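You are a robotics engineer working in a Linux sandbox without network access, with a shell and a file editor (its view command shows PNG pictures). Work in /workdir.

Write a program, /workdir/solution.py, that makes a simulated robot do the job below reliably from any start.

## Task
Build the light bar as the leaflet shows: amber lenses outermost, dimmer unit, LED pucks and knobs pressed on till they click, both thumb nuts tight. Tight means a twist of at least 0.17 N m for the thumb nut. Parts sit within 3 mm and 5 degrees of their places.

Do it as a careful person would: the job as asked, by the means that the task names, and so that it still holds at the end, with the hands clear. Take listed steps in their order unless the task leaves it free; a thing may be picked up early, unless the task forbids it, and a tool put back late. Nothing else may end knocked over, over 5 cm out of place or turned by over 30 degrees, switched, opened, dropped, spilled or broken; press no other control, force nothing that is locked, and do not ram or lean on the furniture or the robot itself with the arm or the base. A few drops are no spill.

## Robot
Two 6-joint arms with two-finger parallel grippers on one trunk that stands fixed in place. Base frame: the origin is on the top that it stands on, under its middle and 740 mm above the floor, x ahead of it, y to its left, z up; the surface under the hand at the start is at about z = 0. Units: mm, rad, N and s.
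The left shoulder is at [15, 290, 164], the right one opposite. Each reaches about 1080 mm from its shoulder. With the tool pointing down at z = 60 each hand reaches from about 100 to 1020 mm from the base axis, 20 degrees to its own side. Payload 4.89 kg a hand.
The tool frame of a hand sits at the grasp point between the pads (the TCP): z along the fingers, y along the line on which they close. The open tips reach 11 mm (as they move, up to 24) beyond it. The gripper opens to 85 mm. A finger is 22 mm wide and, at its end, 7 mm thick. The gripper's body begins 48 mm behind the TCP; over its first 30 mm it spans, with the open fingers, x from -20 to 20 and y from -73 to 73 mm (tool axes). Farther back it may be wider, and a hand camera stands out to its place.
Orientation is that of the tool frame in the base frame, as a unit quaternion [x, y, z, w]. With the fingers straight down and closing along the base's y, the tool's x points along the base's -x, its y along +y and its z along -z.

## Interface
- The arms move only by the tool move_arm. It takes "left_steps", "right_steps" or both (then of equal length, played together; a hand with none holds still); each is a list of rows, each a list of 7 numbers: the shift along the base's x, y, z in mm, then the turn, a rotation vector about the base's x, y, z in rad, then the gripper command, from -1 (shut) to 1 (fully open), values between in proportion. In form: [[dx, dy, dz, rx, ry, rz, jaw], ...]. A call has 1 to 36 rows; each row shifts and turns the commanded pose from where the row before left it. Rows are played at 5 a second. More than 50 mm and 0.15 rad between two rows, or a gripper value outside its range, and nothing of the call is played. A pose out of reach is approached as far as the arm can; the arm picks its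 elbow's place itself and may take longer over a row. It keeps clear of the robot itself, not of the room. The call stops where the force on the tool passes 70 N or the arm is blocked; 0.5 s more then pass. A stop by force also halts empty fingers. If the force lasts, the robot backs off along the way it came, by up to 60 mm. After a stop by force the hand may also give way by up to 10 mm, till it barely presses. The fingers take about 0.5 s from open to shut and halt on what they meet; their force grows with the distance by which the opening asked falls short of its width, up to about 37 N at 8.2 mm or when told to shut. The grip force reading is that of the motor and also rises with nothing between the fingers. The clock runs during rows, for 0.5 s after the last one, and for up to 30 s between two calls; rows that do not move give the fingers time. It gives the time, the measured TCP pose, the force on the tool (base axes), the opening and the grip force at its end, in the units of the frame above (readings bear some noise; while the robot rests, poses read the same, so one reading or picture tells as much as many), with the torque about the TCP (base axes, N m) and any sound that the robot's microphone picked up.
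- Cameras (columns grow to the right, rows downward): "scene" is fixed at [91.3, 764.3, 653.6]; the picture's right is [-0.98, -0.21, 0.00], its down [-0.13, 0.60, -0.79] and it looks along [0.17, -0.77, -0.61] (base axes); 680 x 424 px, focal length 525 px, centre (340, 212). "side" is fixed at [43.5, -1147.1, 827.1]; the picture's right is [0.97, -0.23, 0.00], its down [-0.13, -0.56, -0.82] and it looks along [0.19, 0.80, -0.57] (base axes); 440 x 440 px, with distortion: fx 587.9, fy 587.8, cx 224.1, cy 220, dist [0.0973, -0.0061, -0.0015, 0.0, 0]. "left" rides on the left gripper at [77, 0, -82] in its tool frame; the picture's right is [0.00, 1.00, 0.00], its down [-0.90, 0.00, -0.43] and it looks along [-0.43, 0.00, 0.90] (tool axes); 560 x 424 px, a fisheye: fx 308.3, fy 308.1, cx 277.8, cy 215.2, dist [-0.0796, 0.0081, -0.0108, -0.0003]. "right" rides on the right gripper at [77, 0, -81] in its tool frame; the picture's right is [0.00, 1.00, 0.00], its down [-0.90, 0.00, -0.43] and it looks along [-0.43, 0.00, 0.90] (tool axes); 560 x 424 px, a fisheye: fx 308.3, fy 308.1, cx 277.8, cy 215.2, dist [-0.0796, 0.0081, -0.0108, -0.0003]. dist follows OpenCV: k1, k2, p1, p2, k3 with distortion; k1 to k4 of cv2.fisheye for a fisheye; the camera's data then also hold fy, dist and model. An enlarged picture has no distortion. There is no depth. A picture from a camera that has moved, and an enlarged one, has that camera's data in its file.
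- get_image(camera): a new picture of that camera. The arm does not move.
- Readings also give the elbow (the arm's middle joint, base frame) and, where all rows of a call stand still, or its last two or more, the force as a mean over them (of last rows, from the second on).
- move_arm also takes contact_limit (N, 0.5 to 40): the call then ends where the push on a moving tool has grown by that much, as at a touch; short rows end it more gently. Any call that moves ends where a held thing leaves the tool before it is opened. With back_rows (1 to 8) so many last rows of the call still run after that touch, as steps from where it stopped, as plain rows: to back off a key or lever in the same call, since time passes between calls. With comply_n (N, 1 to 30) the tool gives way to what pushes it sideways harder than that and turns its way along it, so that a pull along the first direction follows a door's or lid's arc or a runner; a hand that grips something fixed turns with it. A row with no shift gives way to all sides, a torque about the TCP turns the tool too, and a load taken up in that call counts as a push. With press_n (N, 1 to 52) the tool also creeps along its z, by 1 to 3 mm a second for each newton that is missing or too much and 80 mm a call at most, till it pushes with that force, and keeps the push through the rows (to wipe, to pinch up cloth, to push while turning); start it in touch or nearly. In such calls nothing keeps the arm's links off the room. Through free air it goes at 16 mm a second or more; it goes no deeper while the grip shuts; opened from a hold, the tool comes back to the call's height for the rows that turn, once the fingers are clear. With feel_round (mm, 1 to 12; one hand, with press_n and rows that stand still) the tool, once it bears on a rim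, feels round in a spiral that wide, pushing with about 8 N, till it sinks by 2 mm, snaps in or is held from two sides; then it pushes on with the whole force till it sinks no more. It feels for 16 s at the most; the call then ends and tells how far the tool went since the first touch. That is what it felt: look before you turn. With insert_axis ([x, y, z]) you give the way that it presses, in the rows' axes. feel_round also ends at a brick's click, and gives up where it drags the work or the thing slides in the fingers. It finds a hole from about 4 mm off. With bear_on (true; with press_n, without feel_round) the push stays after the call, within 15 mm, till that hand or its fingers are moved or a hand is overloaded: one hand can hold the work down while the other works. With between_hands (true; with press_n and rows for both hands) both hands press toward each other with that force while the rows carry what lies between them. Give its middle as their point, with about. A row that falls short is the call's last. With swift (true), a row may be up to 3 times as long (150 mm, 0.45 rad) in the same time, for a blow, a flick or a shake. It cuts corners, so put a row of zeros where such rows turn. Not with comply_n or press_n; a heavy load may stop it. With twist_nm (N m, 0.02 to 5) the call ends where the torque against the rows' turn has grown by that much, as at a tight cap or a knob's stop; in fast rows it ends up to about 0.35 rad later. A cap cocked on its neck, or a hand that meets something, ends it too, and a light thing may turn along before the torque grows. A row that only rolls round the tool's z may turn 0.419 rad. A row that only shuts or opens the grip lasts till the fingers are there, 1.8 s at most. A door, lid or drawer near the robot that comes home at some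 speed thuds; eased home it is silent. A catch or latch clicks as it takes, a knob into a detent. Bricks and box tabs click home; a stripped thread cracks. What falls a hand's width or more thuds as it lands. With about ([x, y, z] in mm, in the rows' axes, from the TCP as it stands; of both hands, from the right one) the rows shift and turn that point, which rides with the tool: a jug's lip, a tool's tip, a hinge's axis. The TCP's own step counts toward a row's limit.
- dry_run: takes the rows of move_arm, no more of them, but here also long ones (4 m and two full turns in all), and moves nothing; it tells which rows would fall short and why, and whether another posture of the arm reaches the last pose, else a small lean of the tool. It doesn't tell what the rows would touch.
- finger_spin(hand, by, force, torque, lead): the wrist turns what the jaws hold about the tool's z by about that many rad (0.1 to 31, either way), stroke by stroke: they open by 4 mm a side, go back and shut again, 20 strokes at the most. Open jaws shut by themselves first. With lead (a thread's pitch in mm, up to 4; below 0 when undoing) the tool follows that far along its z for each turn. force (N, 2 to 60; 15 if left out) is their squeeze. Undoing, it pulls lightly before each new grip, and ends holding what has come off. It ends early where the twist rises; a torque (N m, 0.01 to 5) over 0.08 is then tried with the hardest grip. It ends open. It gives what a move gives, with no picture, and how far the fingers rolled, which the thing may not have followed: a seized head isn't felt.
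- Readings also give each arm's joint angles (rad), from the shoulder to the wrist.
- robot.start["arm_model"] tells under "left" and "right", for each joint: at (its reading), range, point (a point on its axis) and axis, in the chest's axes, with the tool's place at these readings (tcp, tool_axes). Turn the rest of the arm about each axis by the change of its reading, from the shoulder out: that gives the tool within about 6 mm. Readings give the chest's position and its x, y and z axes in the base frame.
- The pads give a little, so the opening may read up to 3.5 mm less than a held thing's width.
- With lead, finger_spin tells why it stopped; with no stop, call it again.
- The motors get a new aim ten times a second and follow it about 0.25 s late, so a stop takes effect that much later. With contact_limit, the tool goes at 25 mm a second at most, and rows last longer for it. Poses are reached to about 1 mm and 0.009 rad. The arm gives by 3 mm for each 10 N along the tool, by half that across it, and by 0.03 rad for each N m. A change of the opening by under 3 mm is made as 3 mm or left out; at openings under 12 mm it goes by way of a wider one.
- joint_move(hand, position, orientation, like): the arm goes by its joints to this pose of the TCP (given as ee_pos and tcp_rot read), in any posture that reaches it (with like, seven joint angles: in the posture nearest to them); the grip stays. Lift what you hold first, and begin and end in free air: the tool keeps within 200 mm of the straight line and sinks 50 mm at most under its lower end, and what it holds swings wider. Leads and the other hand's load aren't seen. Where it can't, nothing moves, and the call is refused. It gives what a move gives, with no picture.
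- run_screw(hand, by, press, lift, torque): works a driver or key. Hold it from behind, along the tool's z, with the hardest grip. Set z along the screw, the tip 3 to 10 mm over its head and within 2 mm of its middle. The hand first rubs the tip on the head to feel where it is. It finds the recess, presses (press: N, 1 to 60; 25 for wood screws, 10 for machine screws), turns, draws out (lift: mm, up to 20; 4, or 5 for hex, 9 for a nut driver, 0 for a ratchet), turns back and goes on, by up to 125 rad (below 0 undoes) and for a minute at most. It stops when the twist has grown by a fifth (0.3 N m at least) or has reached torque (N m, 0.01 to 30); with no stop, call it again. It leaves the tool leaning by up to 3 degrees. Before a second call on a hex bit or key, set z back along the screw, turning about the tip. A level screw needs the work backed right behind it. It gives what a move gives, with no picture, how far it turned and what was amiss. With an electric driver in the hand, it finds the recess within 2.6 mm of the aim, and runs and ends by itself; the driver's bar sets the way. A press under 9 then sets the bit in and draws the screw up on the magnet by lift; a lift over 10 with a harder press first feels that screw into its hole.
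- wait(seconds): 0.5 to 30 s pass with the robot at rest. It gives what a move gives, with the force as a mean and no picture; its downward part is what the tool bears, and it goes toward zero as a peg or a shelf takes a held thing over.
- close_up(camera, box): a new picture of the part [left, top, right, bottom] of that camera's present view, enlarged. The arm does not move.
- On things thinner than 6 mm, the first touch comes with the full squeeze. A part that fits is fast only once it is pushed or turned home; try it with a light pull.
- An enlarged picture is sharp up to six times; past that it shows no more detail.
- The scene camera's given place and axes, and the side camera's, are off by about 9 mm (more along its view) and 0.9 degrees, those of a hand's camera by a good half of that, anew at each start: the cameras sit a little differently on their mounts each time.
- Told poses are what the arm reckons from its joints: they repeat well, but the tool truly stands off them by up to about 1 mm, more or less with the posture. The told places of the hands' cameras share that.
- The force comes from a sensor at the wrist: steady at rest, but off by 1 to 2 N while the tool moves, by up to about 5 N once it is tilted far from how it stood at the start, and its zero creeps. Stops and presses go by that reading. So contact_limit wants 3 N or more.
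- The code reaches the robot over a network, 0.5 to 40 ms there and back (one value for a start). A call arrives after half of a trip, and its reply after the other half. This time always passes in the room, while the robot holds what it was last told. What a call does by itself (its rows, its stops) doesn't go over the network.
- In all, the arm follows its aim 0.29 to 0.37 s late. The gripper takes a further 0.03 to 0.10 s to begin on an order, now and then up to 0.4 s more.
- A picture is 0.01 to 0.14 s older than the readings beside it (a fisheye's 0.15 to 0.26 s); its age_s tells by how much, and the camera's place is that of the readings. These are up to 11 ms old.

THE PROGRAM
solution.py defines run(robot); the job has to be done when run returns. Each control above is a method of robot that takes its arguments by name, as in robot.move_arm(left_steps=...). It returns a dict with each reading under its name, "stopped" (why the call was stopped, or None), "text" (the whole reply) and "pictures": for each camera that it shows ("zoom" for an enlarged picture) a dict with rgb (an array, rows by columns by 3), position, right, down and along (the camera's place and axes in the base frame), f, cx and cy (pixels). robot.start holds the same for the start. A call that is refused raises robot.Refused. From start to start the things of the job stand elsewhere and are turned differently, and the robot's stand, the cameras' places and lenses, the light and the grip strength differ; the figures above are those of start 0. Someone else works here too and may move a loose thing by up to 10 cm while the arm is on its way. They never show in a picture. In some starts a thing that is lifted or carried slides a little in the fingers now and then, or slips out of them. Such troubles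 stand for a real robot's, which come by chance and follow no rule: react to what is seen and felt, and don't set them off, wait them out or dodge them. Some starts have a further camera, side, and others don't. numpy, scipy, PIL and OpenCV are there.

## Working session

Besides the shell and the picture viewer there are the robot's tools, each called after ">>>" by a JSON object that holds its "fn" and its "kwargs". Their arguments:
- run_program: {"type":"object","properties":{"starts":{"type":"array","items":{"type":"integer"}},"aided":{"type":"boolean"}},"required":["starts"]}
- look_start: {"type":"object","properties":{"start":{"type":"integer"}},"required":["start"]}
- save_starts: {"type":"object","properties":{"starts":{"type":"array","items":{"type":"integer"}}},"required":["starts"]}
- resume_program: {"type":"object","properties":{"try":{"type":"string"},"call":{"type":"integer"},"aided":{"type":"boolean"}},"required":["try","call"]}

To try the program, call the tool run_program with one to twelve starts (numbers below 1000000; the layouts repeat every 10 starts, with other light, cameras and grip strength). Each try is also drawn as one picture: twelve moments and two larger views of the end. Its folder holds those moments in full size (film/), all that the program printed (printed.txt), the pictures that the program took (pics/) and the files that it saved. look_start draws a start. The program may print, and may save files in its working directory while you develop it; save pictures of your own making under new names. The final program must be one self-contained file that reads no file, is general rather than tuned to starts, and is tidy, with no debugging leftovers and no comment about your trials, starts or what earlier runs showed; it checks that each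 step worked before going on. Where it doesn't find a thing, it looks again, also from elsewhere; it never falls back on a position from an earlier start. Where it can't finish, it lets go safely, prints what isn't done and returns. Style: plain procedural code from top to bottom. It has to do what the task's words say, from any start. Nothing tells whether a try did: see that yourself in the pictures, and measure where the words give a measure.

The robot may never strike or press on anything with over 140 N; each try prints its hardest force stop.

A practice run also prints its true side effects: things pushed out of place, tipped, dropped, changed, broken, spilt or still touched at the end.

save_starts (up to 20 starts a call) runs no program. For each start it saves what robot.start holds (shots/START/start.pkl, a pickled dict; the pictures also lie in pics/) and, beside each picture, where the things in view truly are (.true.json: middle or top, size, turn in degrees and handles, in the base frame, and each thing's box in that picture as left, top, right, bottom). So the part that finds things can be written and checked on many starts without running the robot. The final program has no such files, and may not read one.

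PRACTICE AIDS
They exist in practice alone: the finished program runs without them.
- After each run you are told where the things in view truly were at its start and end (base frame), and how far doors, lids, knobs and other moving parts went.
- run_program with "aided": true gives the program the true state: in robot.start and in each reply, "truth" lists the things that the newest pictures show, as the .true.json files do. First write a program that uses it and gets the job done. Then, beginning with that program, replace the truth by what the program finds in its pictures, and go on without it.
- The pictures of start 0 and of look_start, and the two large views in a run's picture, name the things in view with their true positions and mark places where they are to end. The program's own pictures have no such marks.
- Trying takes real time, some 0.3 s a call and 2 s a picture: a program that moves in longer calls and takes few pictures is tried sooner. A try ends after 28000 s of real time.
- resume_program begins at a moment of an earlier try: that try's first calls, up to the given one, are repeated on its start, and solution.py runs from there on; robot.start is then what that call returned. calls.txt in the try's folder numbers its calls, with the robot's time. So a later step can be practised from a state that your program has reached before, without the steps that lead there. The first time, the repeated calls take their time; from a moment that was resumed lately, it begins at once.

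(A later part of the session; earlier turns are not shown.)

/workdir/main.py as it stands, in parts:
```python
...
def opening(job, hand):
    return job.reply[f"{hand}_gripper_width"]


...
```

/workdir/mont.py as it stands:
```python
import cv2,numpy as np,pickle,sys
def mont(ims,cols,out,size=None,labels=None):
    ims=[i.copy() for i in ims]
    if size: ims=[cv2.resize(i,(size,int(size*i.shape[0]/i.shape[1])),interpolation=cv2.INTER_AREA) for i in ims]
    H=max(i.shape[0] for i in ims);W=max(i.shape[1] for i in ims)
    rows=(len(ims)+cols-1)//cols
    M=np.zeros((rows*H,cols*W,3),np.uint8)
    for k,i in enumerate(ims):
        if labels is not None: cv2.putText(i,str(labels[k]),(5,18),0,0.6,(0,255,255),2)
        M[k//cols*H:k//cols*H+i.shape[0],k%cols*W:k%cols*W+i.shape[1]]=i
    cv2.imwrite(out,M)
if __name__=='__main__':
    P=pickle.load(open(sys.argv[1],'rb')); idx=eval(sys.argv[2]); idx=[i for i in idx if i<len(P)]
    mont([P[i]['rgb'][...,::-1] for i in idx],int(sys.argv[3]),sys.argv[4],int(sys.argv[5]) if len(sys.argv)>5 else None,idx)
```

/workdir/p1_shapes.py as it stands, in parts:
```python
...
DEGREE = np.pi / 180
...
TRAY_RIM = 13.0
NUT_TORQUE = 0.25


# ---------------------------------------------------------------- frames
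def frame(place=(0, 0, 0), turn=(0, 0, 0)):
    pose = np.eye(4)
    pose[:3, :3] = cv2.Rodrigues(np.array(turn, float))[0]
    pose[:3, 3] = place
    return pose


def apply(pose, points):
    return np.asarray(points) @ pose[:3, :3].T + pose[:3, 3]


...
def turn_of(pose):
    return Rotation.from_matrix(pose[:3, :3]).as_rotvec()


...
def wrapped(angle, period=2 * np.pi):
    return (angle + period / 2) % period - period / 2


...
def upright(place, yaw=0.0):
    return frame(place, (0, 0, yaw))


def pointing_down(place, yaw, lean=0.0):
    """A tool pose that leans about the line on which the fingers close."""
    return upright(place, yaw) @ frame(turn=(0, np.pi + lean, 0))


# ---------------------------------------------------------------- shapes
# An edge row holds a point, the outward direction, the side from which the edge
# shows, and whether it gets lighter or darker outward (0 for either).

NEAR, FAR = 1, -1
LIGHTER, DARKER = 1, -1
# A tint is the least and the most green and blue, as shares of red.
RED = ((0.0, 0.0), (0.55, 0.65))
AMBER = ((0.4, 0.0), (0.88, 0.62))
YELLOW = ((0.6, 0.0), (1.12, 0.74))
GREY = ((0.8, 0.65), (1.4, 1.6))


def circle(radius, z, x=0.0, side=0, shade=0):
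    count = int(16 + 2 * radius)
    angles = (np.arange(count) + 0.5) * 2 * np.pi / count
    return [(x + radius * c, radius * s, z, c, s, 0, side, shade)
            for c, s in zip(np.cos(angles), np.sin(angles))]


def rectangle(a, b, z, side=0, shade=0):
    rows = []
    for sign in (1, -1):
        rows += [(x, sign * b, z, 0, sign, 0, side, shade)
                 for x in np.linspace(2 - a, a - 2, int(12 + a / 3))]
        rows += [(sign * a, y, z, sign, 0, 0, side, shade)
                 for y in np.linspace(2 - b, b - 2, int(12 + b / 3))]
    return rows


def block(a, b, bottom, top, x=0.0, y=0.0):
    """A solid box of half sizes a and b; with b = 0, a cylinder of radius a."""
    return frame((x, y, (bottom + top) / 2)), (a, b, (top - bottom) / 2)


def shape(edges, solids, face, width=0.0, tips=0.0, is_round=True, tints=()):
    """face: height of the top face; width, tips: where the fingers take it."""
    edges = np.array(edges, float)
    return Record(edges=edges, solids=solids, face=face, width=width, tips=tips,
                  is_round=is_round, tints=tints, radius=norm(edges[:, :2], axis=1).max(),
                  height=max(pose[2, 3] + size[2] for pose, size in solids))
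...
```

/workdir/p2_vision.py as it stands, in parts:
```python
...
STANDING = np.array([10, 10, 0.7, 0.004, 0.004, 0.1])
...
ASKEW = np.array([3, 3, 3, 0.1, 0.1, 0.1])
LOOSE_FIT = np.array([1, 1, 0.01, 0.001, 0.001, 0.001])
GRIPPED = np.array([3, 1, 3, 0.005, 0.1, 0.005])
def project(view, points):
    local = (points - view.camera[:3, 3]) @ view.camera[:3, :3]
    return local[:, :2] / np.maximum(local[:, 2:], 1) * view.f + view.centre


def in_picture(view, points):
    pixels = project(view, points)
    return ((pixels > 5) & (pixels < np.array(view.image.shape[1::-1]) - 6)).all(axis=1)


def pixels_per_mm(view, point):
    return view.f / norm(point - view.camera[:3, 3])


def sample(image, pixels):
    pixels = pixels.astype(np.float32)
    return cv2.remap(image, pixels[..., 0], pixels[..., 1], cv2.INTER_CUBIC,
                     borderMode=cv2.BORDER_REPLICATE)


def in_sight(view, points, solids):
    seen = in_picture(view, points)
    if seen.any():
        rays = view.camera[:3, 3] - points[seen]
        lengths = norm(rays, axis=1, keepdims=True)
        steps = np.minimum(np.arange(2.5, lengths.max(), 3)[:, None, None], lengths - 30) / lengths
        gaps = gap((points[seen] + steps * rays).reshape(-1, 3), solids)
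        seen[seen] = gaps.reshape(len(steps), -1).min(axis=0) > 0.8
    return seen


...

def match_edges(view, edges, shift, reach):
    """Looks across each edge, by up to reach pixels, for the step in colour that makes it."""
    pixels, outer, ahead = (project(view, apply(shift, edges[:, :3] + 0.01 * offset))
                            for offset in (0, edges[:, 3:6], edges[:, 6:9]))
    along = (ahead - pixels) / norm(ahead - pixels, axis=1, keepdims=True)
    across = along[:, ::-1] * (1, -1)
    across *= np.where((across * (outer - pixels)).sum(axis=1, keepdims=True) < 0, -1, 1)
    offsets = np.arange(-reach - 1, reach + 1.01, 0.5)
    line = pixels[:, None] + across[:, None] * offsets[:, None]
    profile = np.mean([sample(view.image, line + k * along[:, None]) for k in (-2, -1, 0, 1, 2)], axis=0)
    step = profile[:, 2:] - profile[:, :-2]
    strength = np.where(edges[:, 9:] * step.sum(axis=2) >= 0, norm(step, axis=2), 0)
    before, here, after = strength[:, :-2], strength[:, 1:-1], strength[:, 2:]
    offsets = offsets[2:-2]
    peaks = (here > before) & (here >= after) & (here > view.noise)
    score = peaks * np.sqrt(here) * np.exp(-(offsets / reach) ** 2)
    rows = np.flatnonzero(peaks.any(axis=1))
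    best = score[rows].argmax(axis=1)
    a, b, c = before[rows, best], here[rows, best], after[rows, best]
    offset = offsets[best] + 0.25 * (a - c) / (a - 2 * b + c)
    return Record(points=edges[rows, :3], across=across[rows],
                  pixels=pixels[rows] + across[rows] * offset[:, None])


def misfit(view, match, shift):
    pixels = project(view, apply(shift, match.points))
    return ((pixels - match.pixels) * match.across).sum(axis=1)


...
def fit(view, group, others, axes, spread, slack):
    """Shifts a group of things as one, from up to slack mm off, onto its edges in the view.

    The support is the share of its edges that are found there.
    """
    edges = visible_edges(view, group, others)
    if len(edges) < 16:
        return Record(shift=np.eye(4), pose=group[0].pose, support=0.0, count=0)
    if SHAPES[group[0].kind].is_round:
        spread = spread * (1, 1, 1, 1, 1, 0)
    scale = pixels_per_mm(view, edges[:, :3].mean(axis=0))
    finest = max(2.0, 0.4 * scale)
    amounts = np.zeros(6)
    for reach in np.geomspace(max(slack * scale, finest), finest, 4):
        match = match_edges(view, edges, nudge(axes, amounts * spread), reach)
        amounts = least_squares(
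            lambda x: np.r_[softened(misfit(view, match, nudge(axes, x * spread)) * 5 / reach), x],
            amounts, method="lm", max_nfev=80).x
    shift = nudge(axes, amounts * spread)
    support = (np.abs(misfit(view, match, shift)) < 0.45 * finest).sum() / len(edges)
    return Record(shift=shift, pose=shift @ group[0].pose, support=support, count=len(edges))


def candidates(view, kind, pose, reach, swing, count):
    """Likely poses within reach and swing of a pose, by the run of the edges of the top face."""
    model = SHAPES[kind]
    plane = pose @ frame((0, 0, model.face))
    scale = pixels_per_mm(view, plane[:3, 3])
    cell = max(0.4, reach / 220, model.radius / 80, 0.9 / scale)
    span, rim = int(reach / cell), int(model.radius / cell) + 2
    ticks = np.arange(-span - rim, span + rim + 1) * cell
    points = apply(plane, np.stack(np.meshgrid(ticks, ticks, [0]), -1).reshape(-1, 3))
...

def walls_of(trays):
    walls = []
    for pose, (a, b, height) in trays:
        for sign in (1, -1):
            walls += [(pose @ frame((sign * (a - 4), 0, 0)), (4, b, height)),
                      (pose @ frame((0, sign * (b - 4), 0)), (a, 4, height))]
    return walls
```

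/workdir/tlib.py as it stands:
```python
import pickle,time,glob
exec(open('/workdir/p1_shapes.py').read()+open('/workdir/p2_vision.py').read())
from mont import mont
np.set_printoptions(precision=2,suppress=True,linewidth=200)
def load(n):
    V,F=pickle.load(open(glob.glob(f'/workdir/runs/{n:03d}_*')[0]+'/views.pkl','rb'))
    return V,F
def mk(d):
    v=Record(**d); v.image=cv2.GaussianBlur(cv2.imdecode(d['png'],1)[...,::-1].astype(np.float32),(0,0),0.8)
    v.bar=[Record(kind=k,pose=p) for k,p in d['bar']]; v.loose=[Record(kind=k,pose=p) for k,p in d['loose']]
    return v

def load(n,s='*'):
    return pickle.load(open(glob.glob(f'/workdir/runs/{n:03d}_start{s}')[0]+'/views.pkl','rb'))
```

View /workdir/v/a.png

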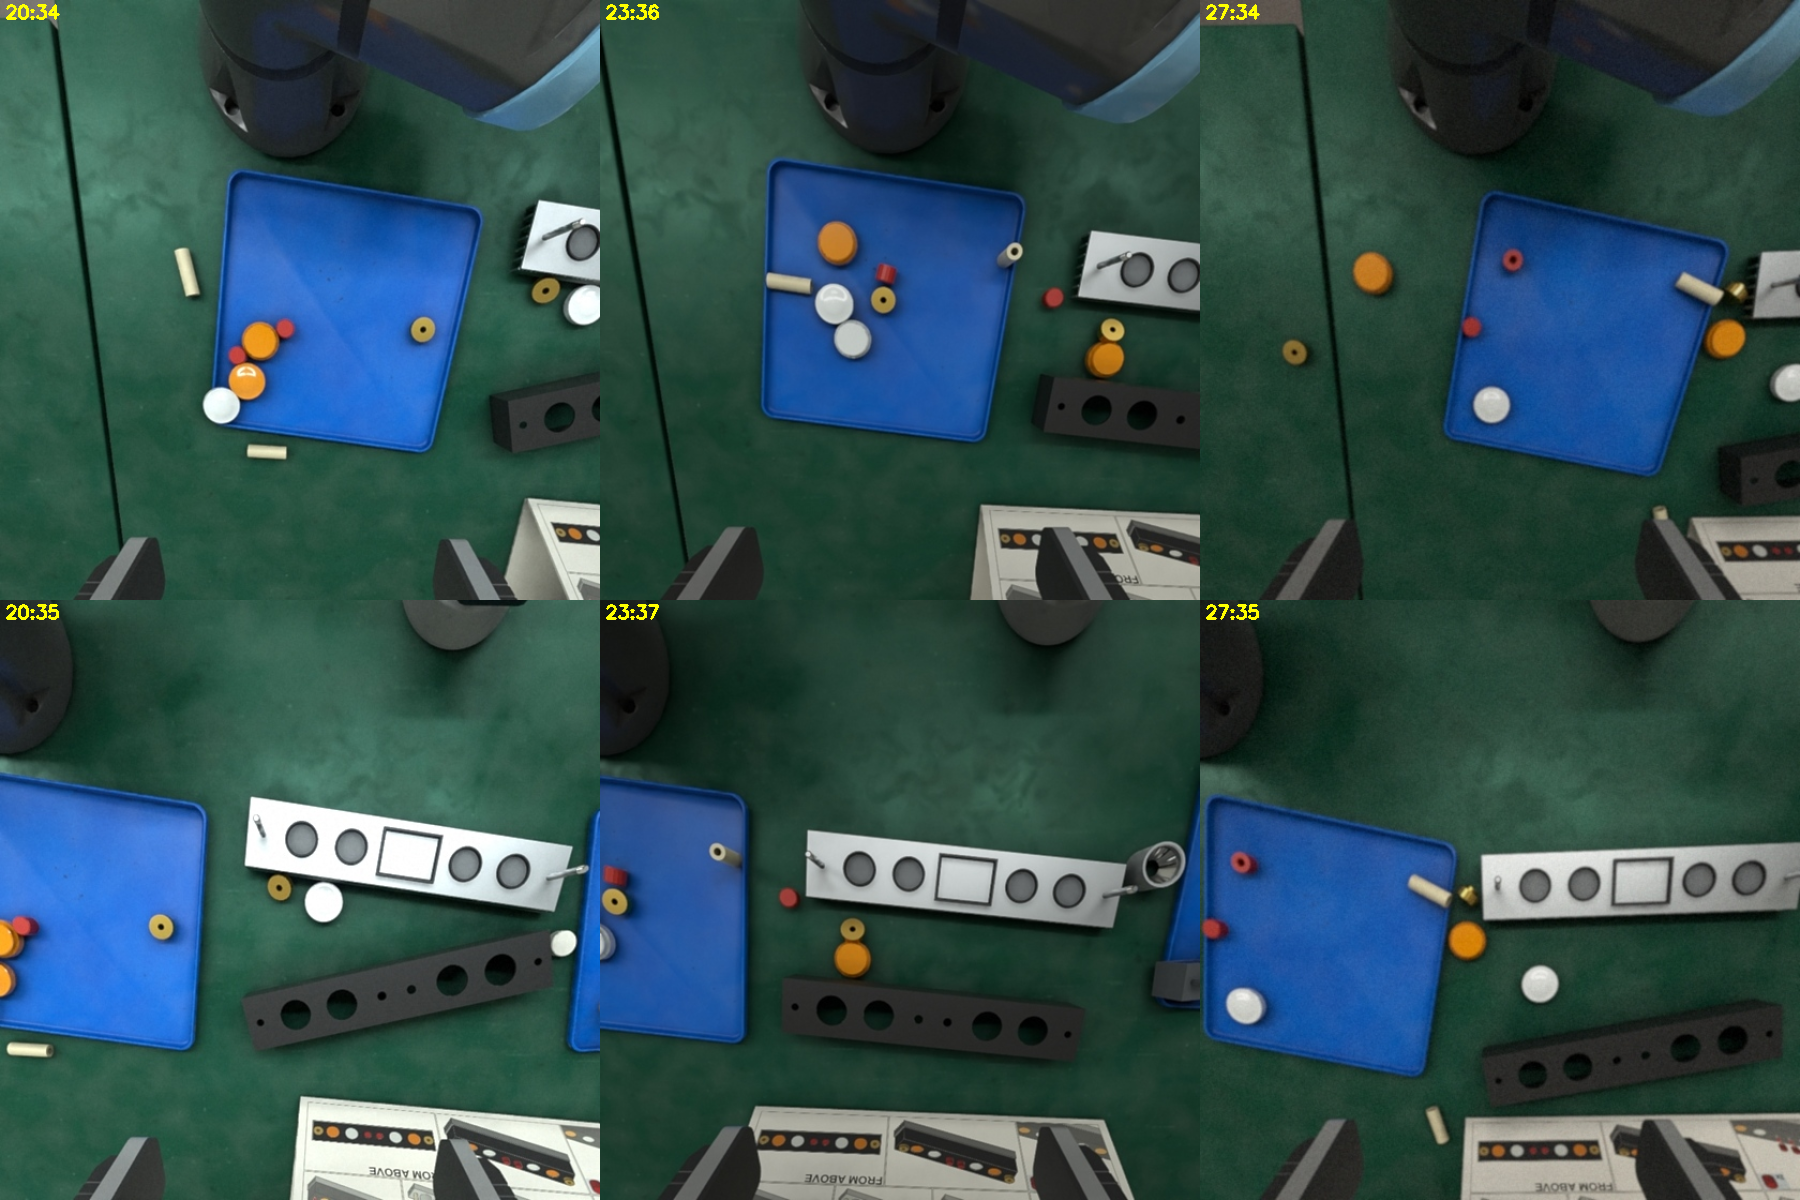

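```bash
cd /workdir && python3 - <<'E'
import pickle,numpy as np,cv2
ims=[]
for i in (0,1,2,4,5,6,7,8,9,3):
    s=pickle.load(open(f'shots/{i}/start.pkl','rb')); p=s['pictures']['scene']
    xs,ys=np.arange(-100,900,4.),np.arange(-800,800,4.)
    P=np.stack(np.meshgrid(xs,ys,[0.]),-1).reshape(-1,3)
    R=np.c_[p['right'],p['down'],p['along']]; L=(P-p['position'])@R
    uv=L[:,:2]/np.maximum(L[:,2:],1)*p['f']+(p['cx'],p['cy'])
    uv=uv.reshape(len(ys),len(xs),2).astype(np.float32)
    im=cv2.remap(np.ascontiguousarray(p['rgb'][...,::-1]),uv[...,0],uv[...,1],cv2.INTER_LINEAR)
    for x in (0,500,700): cv2.line(im,(int((x+100)/4),0),(int((x+100)/4),400),(0,0,255),1)
    cv2.line(im,(0,200),(250,200),(0,0,255),1); cv2.putText(im,str(i),(5,20),0,.7,(0,255,255),2)
    ims.append(im)
cv2.imwrite('v/a.png',np.vstack([np.hstack(ims[:5]),np.hstack(ims[5:])]))
E
```

```text
(no output)
```

View /workdir/v/a.png

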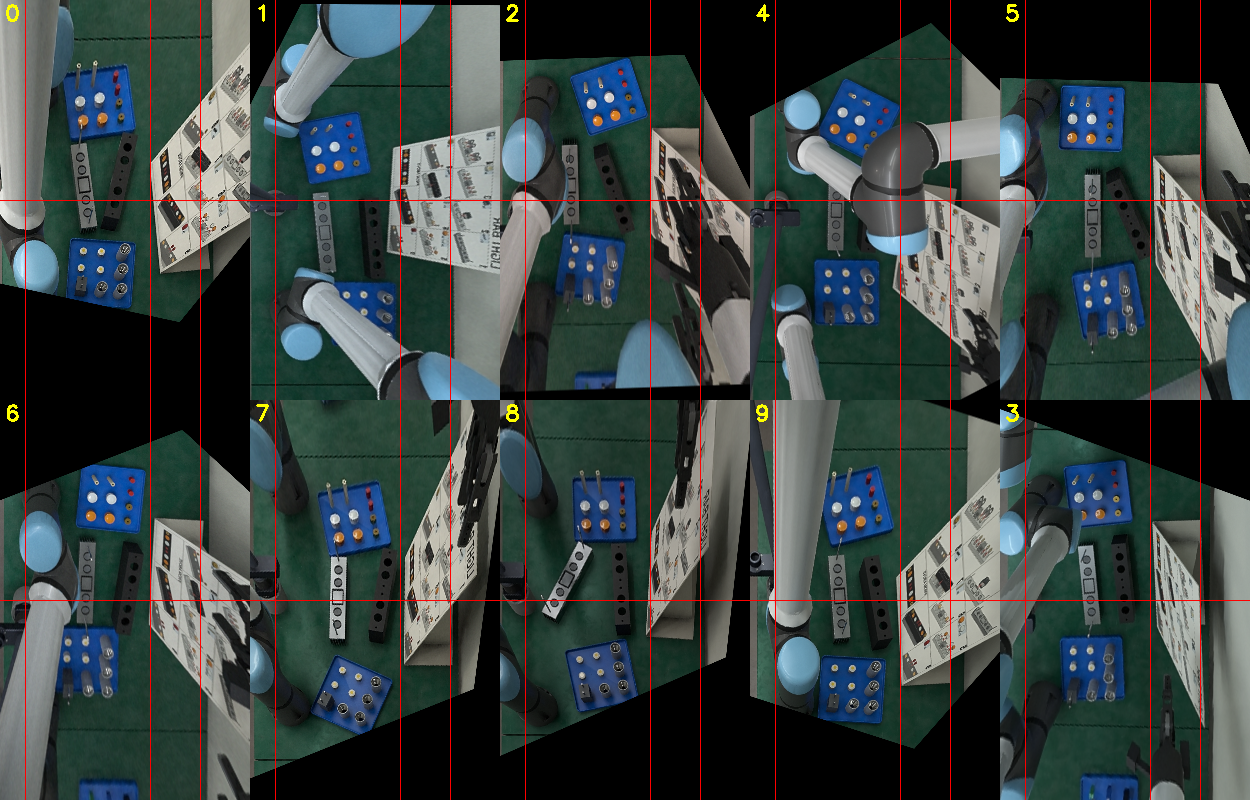

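```bash
cd /workdir && python3 - <<'E'
s=open('p1_shapes.py').read()
head=s[:s.index('# ---------------------------------------------------------------- shapes')]
head=head.replace('NUT_TORQUE = 0.25\n','NUT_TORQUE = 0.25\nUP = np.array([0.0, 0.0, 1.0])\n')
head=head.replace('''def pointing_down(''','''def heading(yaw):
    return np.array([np.cos(yaw), np.sin(yaw), 0.0])


def pointing_down(''')
new='''# ---------------------------------------------------------------- shapes
# An edge row holds a point, the outward direction, the direction in which the edge runs,
# whether it gets lighter or darker outward (0 for either), and the side from which it
# shows: the least and the most cosine between outward and the way to the camera.

ANY, NEAR, FAR, GRAZING = (-1, 1), (0, 1), (-1, 0), (-0.065, 0.065)
LIGHTER, DARKER = 1, -1
# A tint is the least and the most red and blue, as shares of green.
RED = ((1.8, 0.0), (99.0, 2.5))
AMBER = ((1.12, 0.0), (2.5, 0.8))
BRASS = ((0.9, 0.0), (1.7, 0.72))
GREY = ((0.72, 0.66), (1.25, 1.45))
BLUE = ((0.0, 1.4), (0.7, 99.0))


def circle(radius, z, x=0.0, side=ANY, shade=0):
    count = int(16 + 2 * radius)
    angles = (np.arange(count) + 0.5) * 2 * np.pi / count
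    return [(x + radius * c, radius * s, z, c, s, 0, -s, c, 0, shade, *side)
            for c, s in zip(np.cos(angles), np.sin(angles))]


def rectangle(a, b, z, side=ANY, shade=0):
    rows = []
    for sign in (1, -1):
        rows += [(x, sign * b, z, 0, sign, 0, 1, 0, 0, shade, *side)
                 for x in np.linspace(2 - a, a - 2, int(12 + a / 3))]
        rows += [(sign * a, y, z, sign, 0, 0, 0, 1, 0, shade, *side)
                 for y in np.linspace(2 - b, b - 2, int(12 + b / 3))]
    return rows


def line(x, y, bottom, top, angle, side=ANY):
    return [(x, y, z, *heading(angle), 0, 0, 1, 0, *side) for z in np.arange(bottom + 2, top - 1, 3)]


def wall(radius, bottom, top, x=0.0):
    """Lines all round a cylinder, of which a view shows the two that form its outline."""
    return [row for angle in np.arange(0, 360, 7.5) * DEGREE
            for row in line(x + radius * np.cos(angle), radius * np.sin(angle), bottom, top, angle, GRAZING)]


def block(a, b, bottom, top, x=0.0, y=0.0):
    """A solid box of half sizes a and b; with b <= 0, a cylinder of radius a and bore -b."""
    return frame((x, y, (bottom + top) / 2)), (a, b, (top - bottom) / 2)


def shape(edges, solids, face, tips=0.0, tint=GREY, is_round=True, hollow=None):
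    """face: height of the top face; tips: how far down the fingertips go to take it."""
    edges = np.array(edges, float)
    return Record(edges=edges, solids=solids, face=face, tips=tips, tint=tint, is_round=is_round,
                  body=hollow or solids, radius=norm(edges[:, :2], axis=1).max())


PLATE = 24.0
STUD_TOP = 79.0
SHAFT_TOP = 80.0
RINGS = (104.0, 56.0, -56.0, -104.0)
STUDS = (141.0, -141.0)
SHAFTS = (15.0, -15.0)


def heat_sink():
    rows = rectangle(155.6, 29.75, PLATE, ANY, DARKER)
    rows += rectangle(28.5, 21.5, PLATE, NEAR, LIGHTER) + rectangle(28.5, 21.5, PLATE + 5, FAR, LIGHTER)
    rows += rectangle(25.5, 18.5, PLATE, FAR, DARKER) + rectangle(25.5, 18.5, PLATE + 4, NEAR, DARKER)
    for x in RINGS:
        rows += circle(15.9, PLATE, x, NEAR, LIGHTER) + circle(15.9, PLATE + 3, x, FAR, LIGHTER)
    studs = [block(3, 0, PLATE, STUD_TOP, x) for x in STUDS]
    return shape(rows, [block(156, 30, 0, PLATE)] + studs, PLATE, is_round=False)


def dimmer_unit():
    rows = rectangle(25, 18, 38) + rectangle(25, 18, 0.4)
    for x, y in ((25, 18), (25, -18), (-25, 18), (-25, -18)):
        rows += line(x, y, 0, 38, np.arctan2(y, x))
    for x in SHAFTS:
        rows += circle(2.1, 56, x) + wall(3, 38, 55, x)
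    shafts = [block(3, 0, 38, 56, x) for x in SHAFTS]
    return shape(rows, [block(25, 18, 0, 38)] + shafts, 38, 14, is_round=False)


def reflector_cup():
    rows = circle(20, 34.5) + circle(17, 33.5, side=NEAR) + circle(20, 0) + circle(17, 1, side=NEAR)
    rows += wall(20, 0, 34.5) + circle(7, 13)
    return shape(rows, [block(20, 0, 0, 34.5)], 34.5, 10,
                 hollow=[block(20, -17, 0, 34.5), block(20, -7, 11, 15)])


def lens(tint):
    rows = circle(19, 13.4) + circle(19, 6) + wall(19, 6, 13.4) + circle(16.5, 0)
    return shape(rows, [block(19, 0, 6, 13.4), block(16.5, 0, 0, 6), block(11, 0, 13.4, 17.5)], 13.4, 7, tint)


def spacer_sleeve():
    rows = wall(7, 0, 43)
    for z in (0, 43):
        rows += circle(7, z) + circle(3.53, z, shade=LIGHTER)
    return shape(rows, [block(7, 0, 0, 43)], 43, 24)


def cover():
    rows = rectangle(154, 28, 46)
    for places, radius in ((RINGS, 15.6), (SHAFTS, 4.6), (STUDS, 3.6)):
        for x in places:
            rows += circle(radius, 46, x)
    return shape(rows, [block(154, 28, 0, 46)], 46, 18, is_round=False)


def thumb_nut():
    rows = circle(12, 13) + circle(12.1, 4.3) + wall(12, 4.3, 13) + circle(7, 0)
    rows += circle(3.35, 13, shade=LIGHTER) + circle(3.35, 0, shade=LIGHTER)
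    return shape(rows, [block(12, 0, 4.3, 13), block(7, 0, 0, 4.3)], 13, 3, BRASS)


SHAPES = {
    "heat sink": heat_sink(),
    "peg": shape(circle(2.1, 0) + circle(3.05, -1), [block(3, 0, -9, 0)], 0),
    "dimmer unit": dimmer_unit(),
    "LED puck": shape(circle(13, 10.5) + circle(13, 0.8) + wall(13, 0, 10.5) + circle(6, 12.6),
                      [block(13, 0, 0, 10.5), block(7, 0, 10.5, 12.6)], 10.5, 3),
    "reflector cup": reflector_cup(),
    "amber lens": lens(AMBER),
    "opal lens": lens(GREY),
    "spacer sleeve": spacer_sleeve(),
    "cover": cover(),
    "thumb nut": thumb_nut(),
    "knob": shape(circle(9, 14.1) + circle(8, 15, side=NEAR) + circle(9, 0.15) + wall(9, 0, 14)
                  + circle(3.2, 0, shade=LIGHTER), [block(9, 0, 0, 15)], 14.5, 3, RED),
}
POST = [block(55, 0, 0, 100), block(105, 40, 0, 135)]


def thing(kind, pose):
    return Record(kind=kind, pose=pose)


def shifted(things, shift):
    return [thing(one.kind, shift @ one.pose) for one in things]


def without(things, one):
    return [other for other in things if other is not one]


def solids_of(things):
    return [(one.pose @ pose, size) for one in things for pose, size in SHAPES[one.kind].solids]


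def middle_of(one):
    """The middle of a thing's main solid."""
    return solids_of([one])[0][0][:3, 3]


def extent(one, direction):
    """How far a thing reaches in a direction, from the origin."""
    reaches = []
    for pose, (a, b, half_height) in solids_of([one]):
        x, y, z = np.abs(direction @ pose[:3, :3])
        sideways = a * x + b * y if b else a * np.hypot(x, y)
        reaches.append(direction @ pose[:3, 3] + sideways + half_height * z)
    return max(reaches)


def rest_shift(one, place):
    """The shift that brings a thing to rest on a place."""
    return frame(place - np.array([*middle_of(one)[:2], -extent(one, -UP)]))


def tip_reach(width):
    """How far the fingertips reach beyond the TCP at an opening."""
    return 24 - 13 * ((width - 14) / 71) ** 2


def gripper_solids(tool, width):
    """The wrist, the gripper's body, the camera and, as the last six, the fingers."""
    tip = tip_reach(width)
    parts = [block(45, 45, -290, -160), block(38, 38, -160, -78), block(20, 73, -80, -48),
             block(17, 22, -120, -84, x=81), block(14, 30, -122, -82, x=-42)]
    for sign in (1, -1):
        parts += [block(11, 3.5, tip - 38, tip, y=sign * (width / 2 + 3.5)),
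                  block(11, 6.5, tip - 38, tip - 7, y=sign * (width / 2 + 6.5)),
                  block(18, 15, -50, tip - 38, y=sign * (width / 2 + 15))]
    return [(tool @ pose, size) for pose, size in parts]


def points_on(solids):
    """Points spread through box solids, their corners among them."""
    points = []
    for pose, size in solids:
        axes = [np.linspace(-half, half, min(2 + int(half / 3.5), 10)) for half in size]
        points.append(apply(pose, np.stack(np.meshgrid(*axes), -1).reshape(-1, 3)))
    return np.vstack(points)


def gap(points, solids):
    """The distance from each point to the nearest solid, below zero inside one."""
    nearest = np.full(len(points), 1000.0)
    for pose, (a, b, half_height) in solids:
        x, y, z = np.abs(pose[:3, :3].T @ (points - pose[:3, 3]).T)
        if b > 0:
            sideways = np.maximum(x - a, y - b)
        else:
            radius = np.sqrt(x * x + y * y)
            sideways = np.maximum(radius - a, -b - radius) if b else radius - a
        nearest = np.minimum(nearest, np.maximum(sideways, z - half_height))
    return nearest


'''
open('p1_shapes.py','w').write(head+new)

s=open('p2_vision.py').read()
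def cut(s,a,b,new):
    i=s.index(a); j=s.index(b,i) if b else len(s); return s[:i]+new+s[j:]
s=cut(s,'def in_sight(','def match_edges(','''def unhidden(view, points, solids, margin=0.8):
    rays = view.camera[:3, 3] - points
    lengths = norm(rays, axis=1, keepdims=True)
    steps = np.minimum(np.arange(2.5, lengths.max(initial=5), 3)[:, None, None], lengths - 30) / lengths
    gaps = gap((points + steps * rays).reshape(-1, 3), solids)
    return gaps.reshape(len(steps), len(points)).min(axis=0) > margin


def shown_edges(view, one):
    """The edges that a thing turns toward the camera: point, outward, tangent, shade."""
    model = SHAPES[one.kind]
    edges = model.edges
    rays = apply(inv(one.pose), view.camera[:3, 3])[:2] - edges[:, :2]
    facing = (rays * edges[:, 3:5]).sum(axis=1) / (norm(rays, axis=1) + 1e-6)
    edges = edges[(facing >= edges[:, 10]) & (facing <= edges[:, 11])]
    turn = one.pose[:3, :3].T
    edges = np.c_[apply(one.pose, edges[:, :3]), edges[:, 3:6] @ turn, edges[:, 6:9] @ turn, edges[:, 9]]
    return edges[unhidden(view, edges[:, :3], [(one.pose @ pose, size) for pose, size in model.body], -0.1)]


def visible_edges(view, group, others):
    """The edges of a group of things that nothing hides in the view."""
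    rows = []
    for one in group:
        edges = shown_edges(view, one)
        edges = edges[in_picture(view, edges[:, :3])]
        rows.append(edges[unhidden(view, edges[:, :3], view.gripper + solids_of(without(group + others, one)))])
    return np.vstack(rows)


''')
s=s.replace('''    The support is the share of its edges that are found there.''','''    The support is the share of its edges that are found there, the score their
    number less the number of those that are not.''')
s=s.replace('support=0.0, count=0)','support=0.0, score=0)')
s=s.replace('''    support = (np.abs(misfit(view, match, shift)) < 0.45 * finest).sum() / len(edges)
    return Record(shift=shift, pose=shift @ group[0].pose, support=support, count=len(edges))''','''    found = (np.abs(misfit(view, match, shift)) < 0.45 * finest).sum()
    return Record(shift=shift, pose=shift @ group[0].pose, support=found / len(edges), score=2 * found - len(edges))''')
s=cut(s,'def candidates(','def walls_of(','''def edge_field(view, plane, cell, span):
    """The view laid flat on a plane, as the doubled direction of its edges in each cell."""
    ticks = np.arange(-span, span + 1) * cell
    points = apply(plane, np.stack(np.meshgrid(ticks, ticks, [0]), -1).reshape(-1, 3))
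    smooth = cv2.GaussianBlur(view.image, (0, 0), 0.3 * cell * pixels_per_mm(view, plane[:3, 3]))
    flat = sample(smooth, project(view, points).reshape(len(ticks), len(ticks), 2))
    gx, gy = (cv2.Sobel(cv2.GaussianBlur(flat, (0, 0), 0.8), -1, 1 - k, k) / 8 for k in (0, 1))
    field = np.dstack([(gx * gx - gy * gy).sum(axis=2), (2 * gx * gy).sum(axis=2)])
    field /= (gx * gx + gy * gy).sum(axis=2, keepdims=True) + view.noise ** 2
    return field * in_picture(view, points).reshape(len(ticks), len(ticks), 1)


def candidates(view, one, reach, swing, count):
    """Likely level shifts of a thing, within reach and swing, by the run of its edges."""
    model = SHAPES[one.kind]
    plane = frame((*middle_of(one)[:2], apply(one.pose, [(0, 0, 0), model.face * UP])[:, 2].max()))
    edges = shown_edges(view, one)
    edges = edges[np.abs(edges[:, 2] - plane[2, 3]) < max(4.5, 500 / reach)]
    eye = view.camera[:3, 3] - plane[:3, 3]
    rays = np.array([edges[:, :3], edges[:, :3] + 0.01 * edges[:, 6:9]]) - view.camera[:3, 3]
    points, ahead = eye - rays * eye[2] / rays[..., 2:]
    directions = np.arctan2((ahead - points)[:, 1], (ahead - points)[:, 0]) + np.pi / 2
    radius = norm(points, axis=1).max(initial=1)
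    cell = max(0.4, reach / 220, radius / 80, 0.9 / pixels_per_mm(view, plane[:3, 3]))
    span, rim = int(reach / cell), int(radius / cell) + 2
    field = edge_field(view, plane, cell, span + rim)
    turns = int(0 if model.is_round and abs(one.pose[2, 2]) > 0.99 else swing * radius / (2.5 * cell))
    best = np.zeros((2 * span + 1, 2 * span + 1), np.float32)
    best_yaw = np.zeros_like(best)
    for yaw in np.arange(-turns, turns + 1) * swing / max(turns, 1):
        template = np.zeros((2 * rim + 1, 2 * rim + 1, 2), np.float32)
        columns, rows = np.rint(apply(upright((0, 0, 0), yaw), points)[:, :2] / cell + rim).astype(int).T
        doubled = 2 * (directions + yaw)
        np.add.at(template, (rows, columns), np.c_[np.cos(doubled), np.sin(doubled)] / max(len(edges), 1))
        score = cv2.matchTemplate(field, template, cv2.TM_CCORR)
        best_yaw[score > best] = yaw
        best = np.maximum(best, score)
    shifts = []
    while len(shifts) < count and best.max() > 0.15:
        row, column = np.unravel_index(best.argmax(), best.shape)
        place = ((column - span) * cell, (row - span) * cell, 0)
        shifts.append(plane @ upright(place, best_yaw[row, column]) @ inv(plane))
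        cv2.circle(best, (int(column), int(row)), int(6 / cell), 0, -1)
    return shifts, cell


def tinted(colours, tint):
    shares = (colours[..., ::2] + 1) / (colours[..., 1:2] + 1)
    return ((shares > tint[0]) & (shares < tint[1])).all(axis=-1)


def has_tint(view, one):
    points, middle = shown_edges(view, one)[:, :3], middle_of(one)
    points = np.vstack([middle + share * (points - middle) for share in (0.6, 0.85)])
    points = points[in_picture(view, points) & unhidden(view, points, view.gripper)]
    return len(points) > 0 and tinted(sample(view.image, project(view, points)[None]), SHAPES[one.kind].tint).mean() > 0.3


def locate(view, group, others, reach, swing, spread=STANDING, count=2, axes=None):
    """Where the view shows a group of things, sought by the first of them; the best fit first."""
    lead = group[0]
    axes = solids_of([lead])[0][0] if axes is None else axes
    shifts, cell = candidates(view, lead, reach, swing, count)
    found = []
    for shift in shifts:
        moved = shifted(group, shift)
        if SHAPES[lead.kind].radius > 100 or has_tint(view, moved[0]):
            result = fit(view, moved, others, shift @ axes, spread, 2 * cell + 0.4 * spread[2])
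            if result.support > 0.6:
                found.append(result)
    return sorted(found, key=lambda result: -result.score)


def attitudes(kind):
    """Ways in which a part may have come to rest."""
    tips = [(0, 0, 0), (0, 90, 0), (90, 0, 0)]
    if SHAPES[kind].is_round:
        tips = [(0, tilt, 0) for tilt in (0, 180, 90, 30, 150)]
    return [upright((0, 0, 0), yaw * DEGREE) @ frame(turn=np.array(tip) * DEGREE) for tip in tips
            for yaw in range(0, 1 if tip[1] in (0, 180) and SHAPES[kind].is_round else 360, 30)]


def identify(view, kind, place, others, reach):
    """Fits a part that rests in any way within reach of a place; the best fit first."""
    found = []
    for attitude in attitudes(kind):
        guess = thing(kind, attitude)
        found += locate(view, shifted([guess], rest_shift(guess, place)), others, reach, 0.27, ANYHOW, 1)
    return sorted(found, key=lambda result: -result.score)


def patches(views, tint, known):
    """Flat solids round the areas of the table that have a tint and that no known solid explains."""
    cell = 2.0
    xs, ys = np.arange(-40, 640, cell), np.arange(-720, 720, cell)
    points = np.stack(np.meshgrid(xs, ys, [TRAY_RIM]), -1).reshape(-1, 3)
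    marked = np.zeros((len(ys), len(xs)), np.uint8)
    for view in views:
        mask = tinted(view.image, tint).astype(np.uint8)
        for pose, (a, b, half_height) in known + view.gripper[-6:]:
            corners = project(view, points_on([(pose, (a + 3, (b or a) + 3, half_height + 1))]))
            cv2.fillConvexPoly(mask, cv2.convexHull(corners.astype(np.int32)), 0)
        pixels = project(view, points).astype(np.float32).reshape(*marked.shape, 2)
        marked |= cv2.remap(mask, pixels, None, cv2.INTER_NEAREST)
    marked = cv2.morphologyEx(marked, cv2.MORPH_OPEN, np.ones((3, 3), np.uint8))
    found = []
    for outline in cv2.findContours(marked, cv2.RETR_EXTERNAL, cv2.CHAIN_APPROX_SIMPLE)[0]:
        middle, sides, angle = cv2.minAreaRect(outline)
        yaw = wrapped(angle * DEGREE, np.pi / 2)
        a, b = np.array(sides if abs(np.sin(angle * DEGREE - yaw)) < 0.5 else sides[::-1]) * cell / 2
        place = (*(np.array(middle) * cell + (xs[0], ys[0])), TRAY_RIM / 2)
        found.append((upright(place, yaw), (a, b, TRAY_RIM / 2)))
    return found


''')
s=s.replace('LOOSE_FIT =','ANYHOW = np.array([4, 4, 4, 0.2, 0.2, 0.2])\nLOOSE_FIT =')
open('p2_vision.py','w').write(s)
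E
cat > t10.py <<'E'
# old against new models on the saved close views of normal runs
import sys,pickle,glob,collections
from types import SimpleNamespace as NS
O={}; exec(open('old/v2/p1_shapes.py').read()+open('old/v2/p2_vision.py').read(),O)
from tlib import *
stats=collections.defaultdict(list)
for st in sys.argv[1].split(','):
    V,F=load(16,st)
    best={}
    for vid,g,sup,n,a,b in F:
        if len(g)==1 and V[vid]['by'] in('look_at_part','look_at_held') and sup*n>best.get(vid,(0,))[0]: best[vid]=(sup*n,g[0],sup)
    for vid,(_, (kind,pose),sup) in best.items():
        v=mk(V[vid]); part=thing(kind,pose); held=V[vid]['by']=='look_at_held'
        others=v.bar if held else [t for t in v.bar+v.loose if norm(t.pose[:3,3]-pose[:3,3])>9]
        axes=V[vid]['tool']@frame((0,0,15)) if held else pose
        sp=GRIPPED if held else STANDING
        a=O['fit'](v,[part],others,axes,sp,1.2); b=fit(v,[part],others,axes,sp,1.2)
        d=inv(axes)@b.shift@inv(a.shift)@axes
        stats[kind,held].append([a.support,b.support,a.count,b.score/(2*b.support-1+1e-9),*d[:3,3],turn_of(d)[1]/DEGREE,has_tint(v,part)])
for k,r in sorted(stats.items()):
    r=np.array(r,float); print(k[0][:10].ljust(10),'held' if k[1] else 'part',len(r),'sup',r[:,:2].mean(0),'min',r[:,:2].min(0),'n',r[:,2:4].mean(0).round(),'d',r[:,4:8].mean(0),'sd',r[:,4:8].std(0),'tint',r[:,8].mean().round(2))
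E
time python3 t10.py 3,4,7,9,10,11,12
```

```text
LED puck   part 28 sup [1. 1.] min [0.98 0.98] n [88. 96.] d [ 0.    0.    0.01 -0.  ] sd [0.   0.   0.01 0.01] tint 1.0
LED puck   held 28 sup [0.98 0.98] min [0.94 0.94] n [79. 80.] d [-0. -0.  0.  0.] sd [0.   0.   0.   0.01] tint 1.0
amber lens part 15 sup [0.99 0.92] min [0.9  0.88] n [76. 90.] d [ 0.   -0.   -0.    0.01] sd [0.02 0.01 0.02 0.03] tint 1.0
amber lens held 15 sup [0.93 0.87] min [0.8  0.73] n [68. 81.] d [-0. -0.  0.  0.] sd [0.03 0.01 0.05 0.08] tint 1.0
cover      part 7 sup [0.97 0.98] min [0.95 0.95] n [274. 274.] d [-0.04  0.01 -0.08 -0.  ] sd [0.1  0.01 0.04 0.03] tint 1.0
cover      held 7 sup [0.71 0.85] min [0.66 0.78] n [171. 171.] d [ 0.1  -0.01  0.03  0.03] sd [0.09 0.03 0.03 0.03] tint 1.0
dimmer uni part 12 sup [0.94 0.85] min [0.42 0.23] n [ 81. 146.] d [-0.12  0.02 -0.02  0.1 ] sd [0.24 0.04 0.04 0.12] tint 1.0
dimmer uni held 14 sup [0.79 0.71] min [0.51 0.39] n [ 70. 139.] d [-0.03  0.11 -0.03 -0.09] sd [0.38 0.19 0.18 1.37] tint 1.0
knob       part 12 sup [0.9  0.82] min [0.86 0.74] n [49. 74.] d [-0.04  0.06  0.13 -0.06] sd [0.02 0.02 0.03 0.05] tint 1.0
knob       held 15 sup [0.95 0.92] min [0.85 0.82] n [40. 54.] d [ 0.05 -0.   -0.04 -0.19] sd [0.02 0.01 0.02 0.03] tint 1.0
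opal lens  part 14 sup [0.99 0.92] min [0.97 0.85] n [75. 88.] d [ 0.   -0.   -0.01  0.  ] sd [0.01 0.02 0.02 0.02] tint 1.0
opal lens  held 14 sup [0.94 0.88] min [0.88 0.76] n [67. 80.] d [ 0.01  0.   -0.01  0.02] sd [0.04 0.   0.07 0.09] tint 1.0
reflector  part 28 sup [0.98 0.81] min [0.95 0.79] n [100. 150.] d [ 0.01  0.02  0.03 -0.  ] sd [0.01 0.01 0.01 0.01] tint 1.0
reflector  held 28 sup [0.92 0.8 ] min [0.78 0.69] n [ 86. 122.] d [ 0.  0. -0.  0.] sd [0.02 0.01 0.01 0.01] tint 1.0
spacer sle part 15 sup [0.98 0.99] min [0.9  0.93] n [67. 96.] d [-0.01  0.03  0.1  -0.  ] sd [0.03 0.02 0.04 0.01] tint 1.0
spacer sle held 15 sup [0.84 0.85] min [0.75 0.75] n [56. 65.] d [ 0.02  0.   -0.03 -0.  ] sd [0.02 0.   0.02 0.01] tint 1.0
thumb nut  part 14 sup [0.96 0.91] min [0.7 0.7] n [80. 86.] d [ 0.01 -0.   -0.01 -0.01] sd [0.01 0.02 0.03 0.02] tint 1.0
thumb nut  held 13 sup [0.95 0.95] min [0.69 0.69] n [67. 67.] d [ 0.    0.   -0.01  0.01] sd [0.01 0.   0.02 0.03] tint 1.0
real	0m17.286s
user	0m16.877s
sys	0m0.352s
```

```bash
cd /workdir && cat >> tlib.py <<'E'

def overlay(v,part,others=[],scale=1):
    im=cv2.imdecode(v.png,1).copy()
    e=visible_edges(v,[part],list(others))
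    if len(e):
        fin=max(2.0,0.4*pixels_per_mm(v,e[:,:3].mean(0))); m=match_edges(v,e,np.eye(4),fin)
        good={tuple(p) for p,r in zip(m.points,misfit(v,m,np.eye(4))) if abs(r)<.45*fin}
        for p,q in zip(e[:,:3],project(v,e[:,:3])):
            cv2.circle(im,tuple(int(round(x*16)) for x in q),26,(0,255,0) if tuple(p) in good else (0,0,255),-1,cv2.LINE_AA,4)
    return im
E
cat > t11.py <<'E'
from tlib import *
ims=[];lab=[]
def add(run,st,vid,others=False):
    V,F=load(run,st); v=mk(V[vid])
    f=max([f for f in F if f[0]==vid and len(f[1])==1],key=lambda f:f[2]*f[3])
    k,pose=f[1][0]; held=V[vid]['by']=='look_at_held'
    r=fit(v,[thing(k,pose)],[],V[vid]['tool']@frame((0,0,15)) if held else pose,GRIPPED if held else STANDING,1.5)
    ims.append(overlay(v,thing(k,r.pose))); lab.append(f'{st}:{vid} {r.support:.2f}')
V,F=load(16,'10')
ids=lambda k,by:[f[0] for f in F if f[1][0][0]==k and V[f[0]]['by']==by]
add(16,'10',ids('reflector cup','look_at_part')[0]); add(16,'10',ids('reflector cup','look_at_part')[2]); add(16,'10',ids('amber lens','look_at_part')[-1]); add(16,'10',ids('dimmer unit','look_at_part')[0])
add(16,'10',17);add(16,'12',17);add(16,'12',18);add(16,'7',88-1)
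mont(ims,4,'v/a.png',470,lab)
E
python3 t11.py
```

```text
(no output)
```

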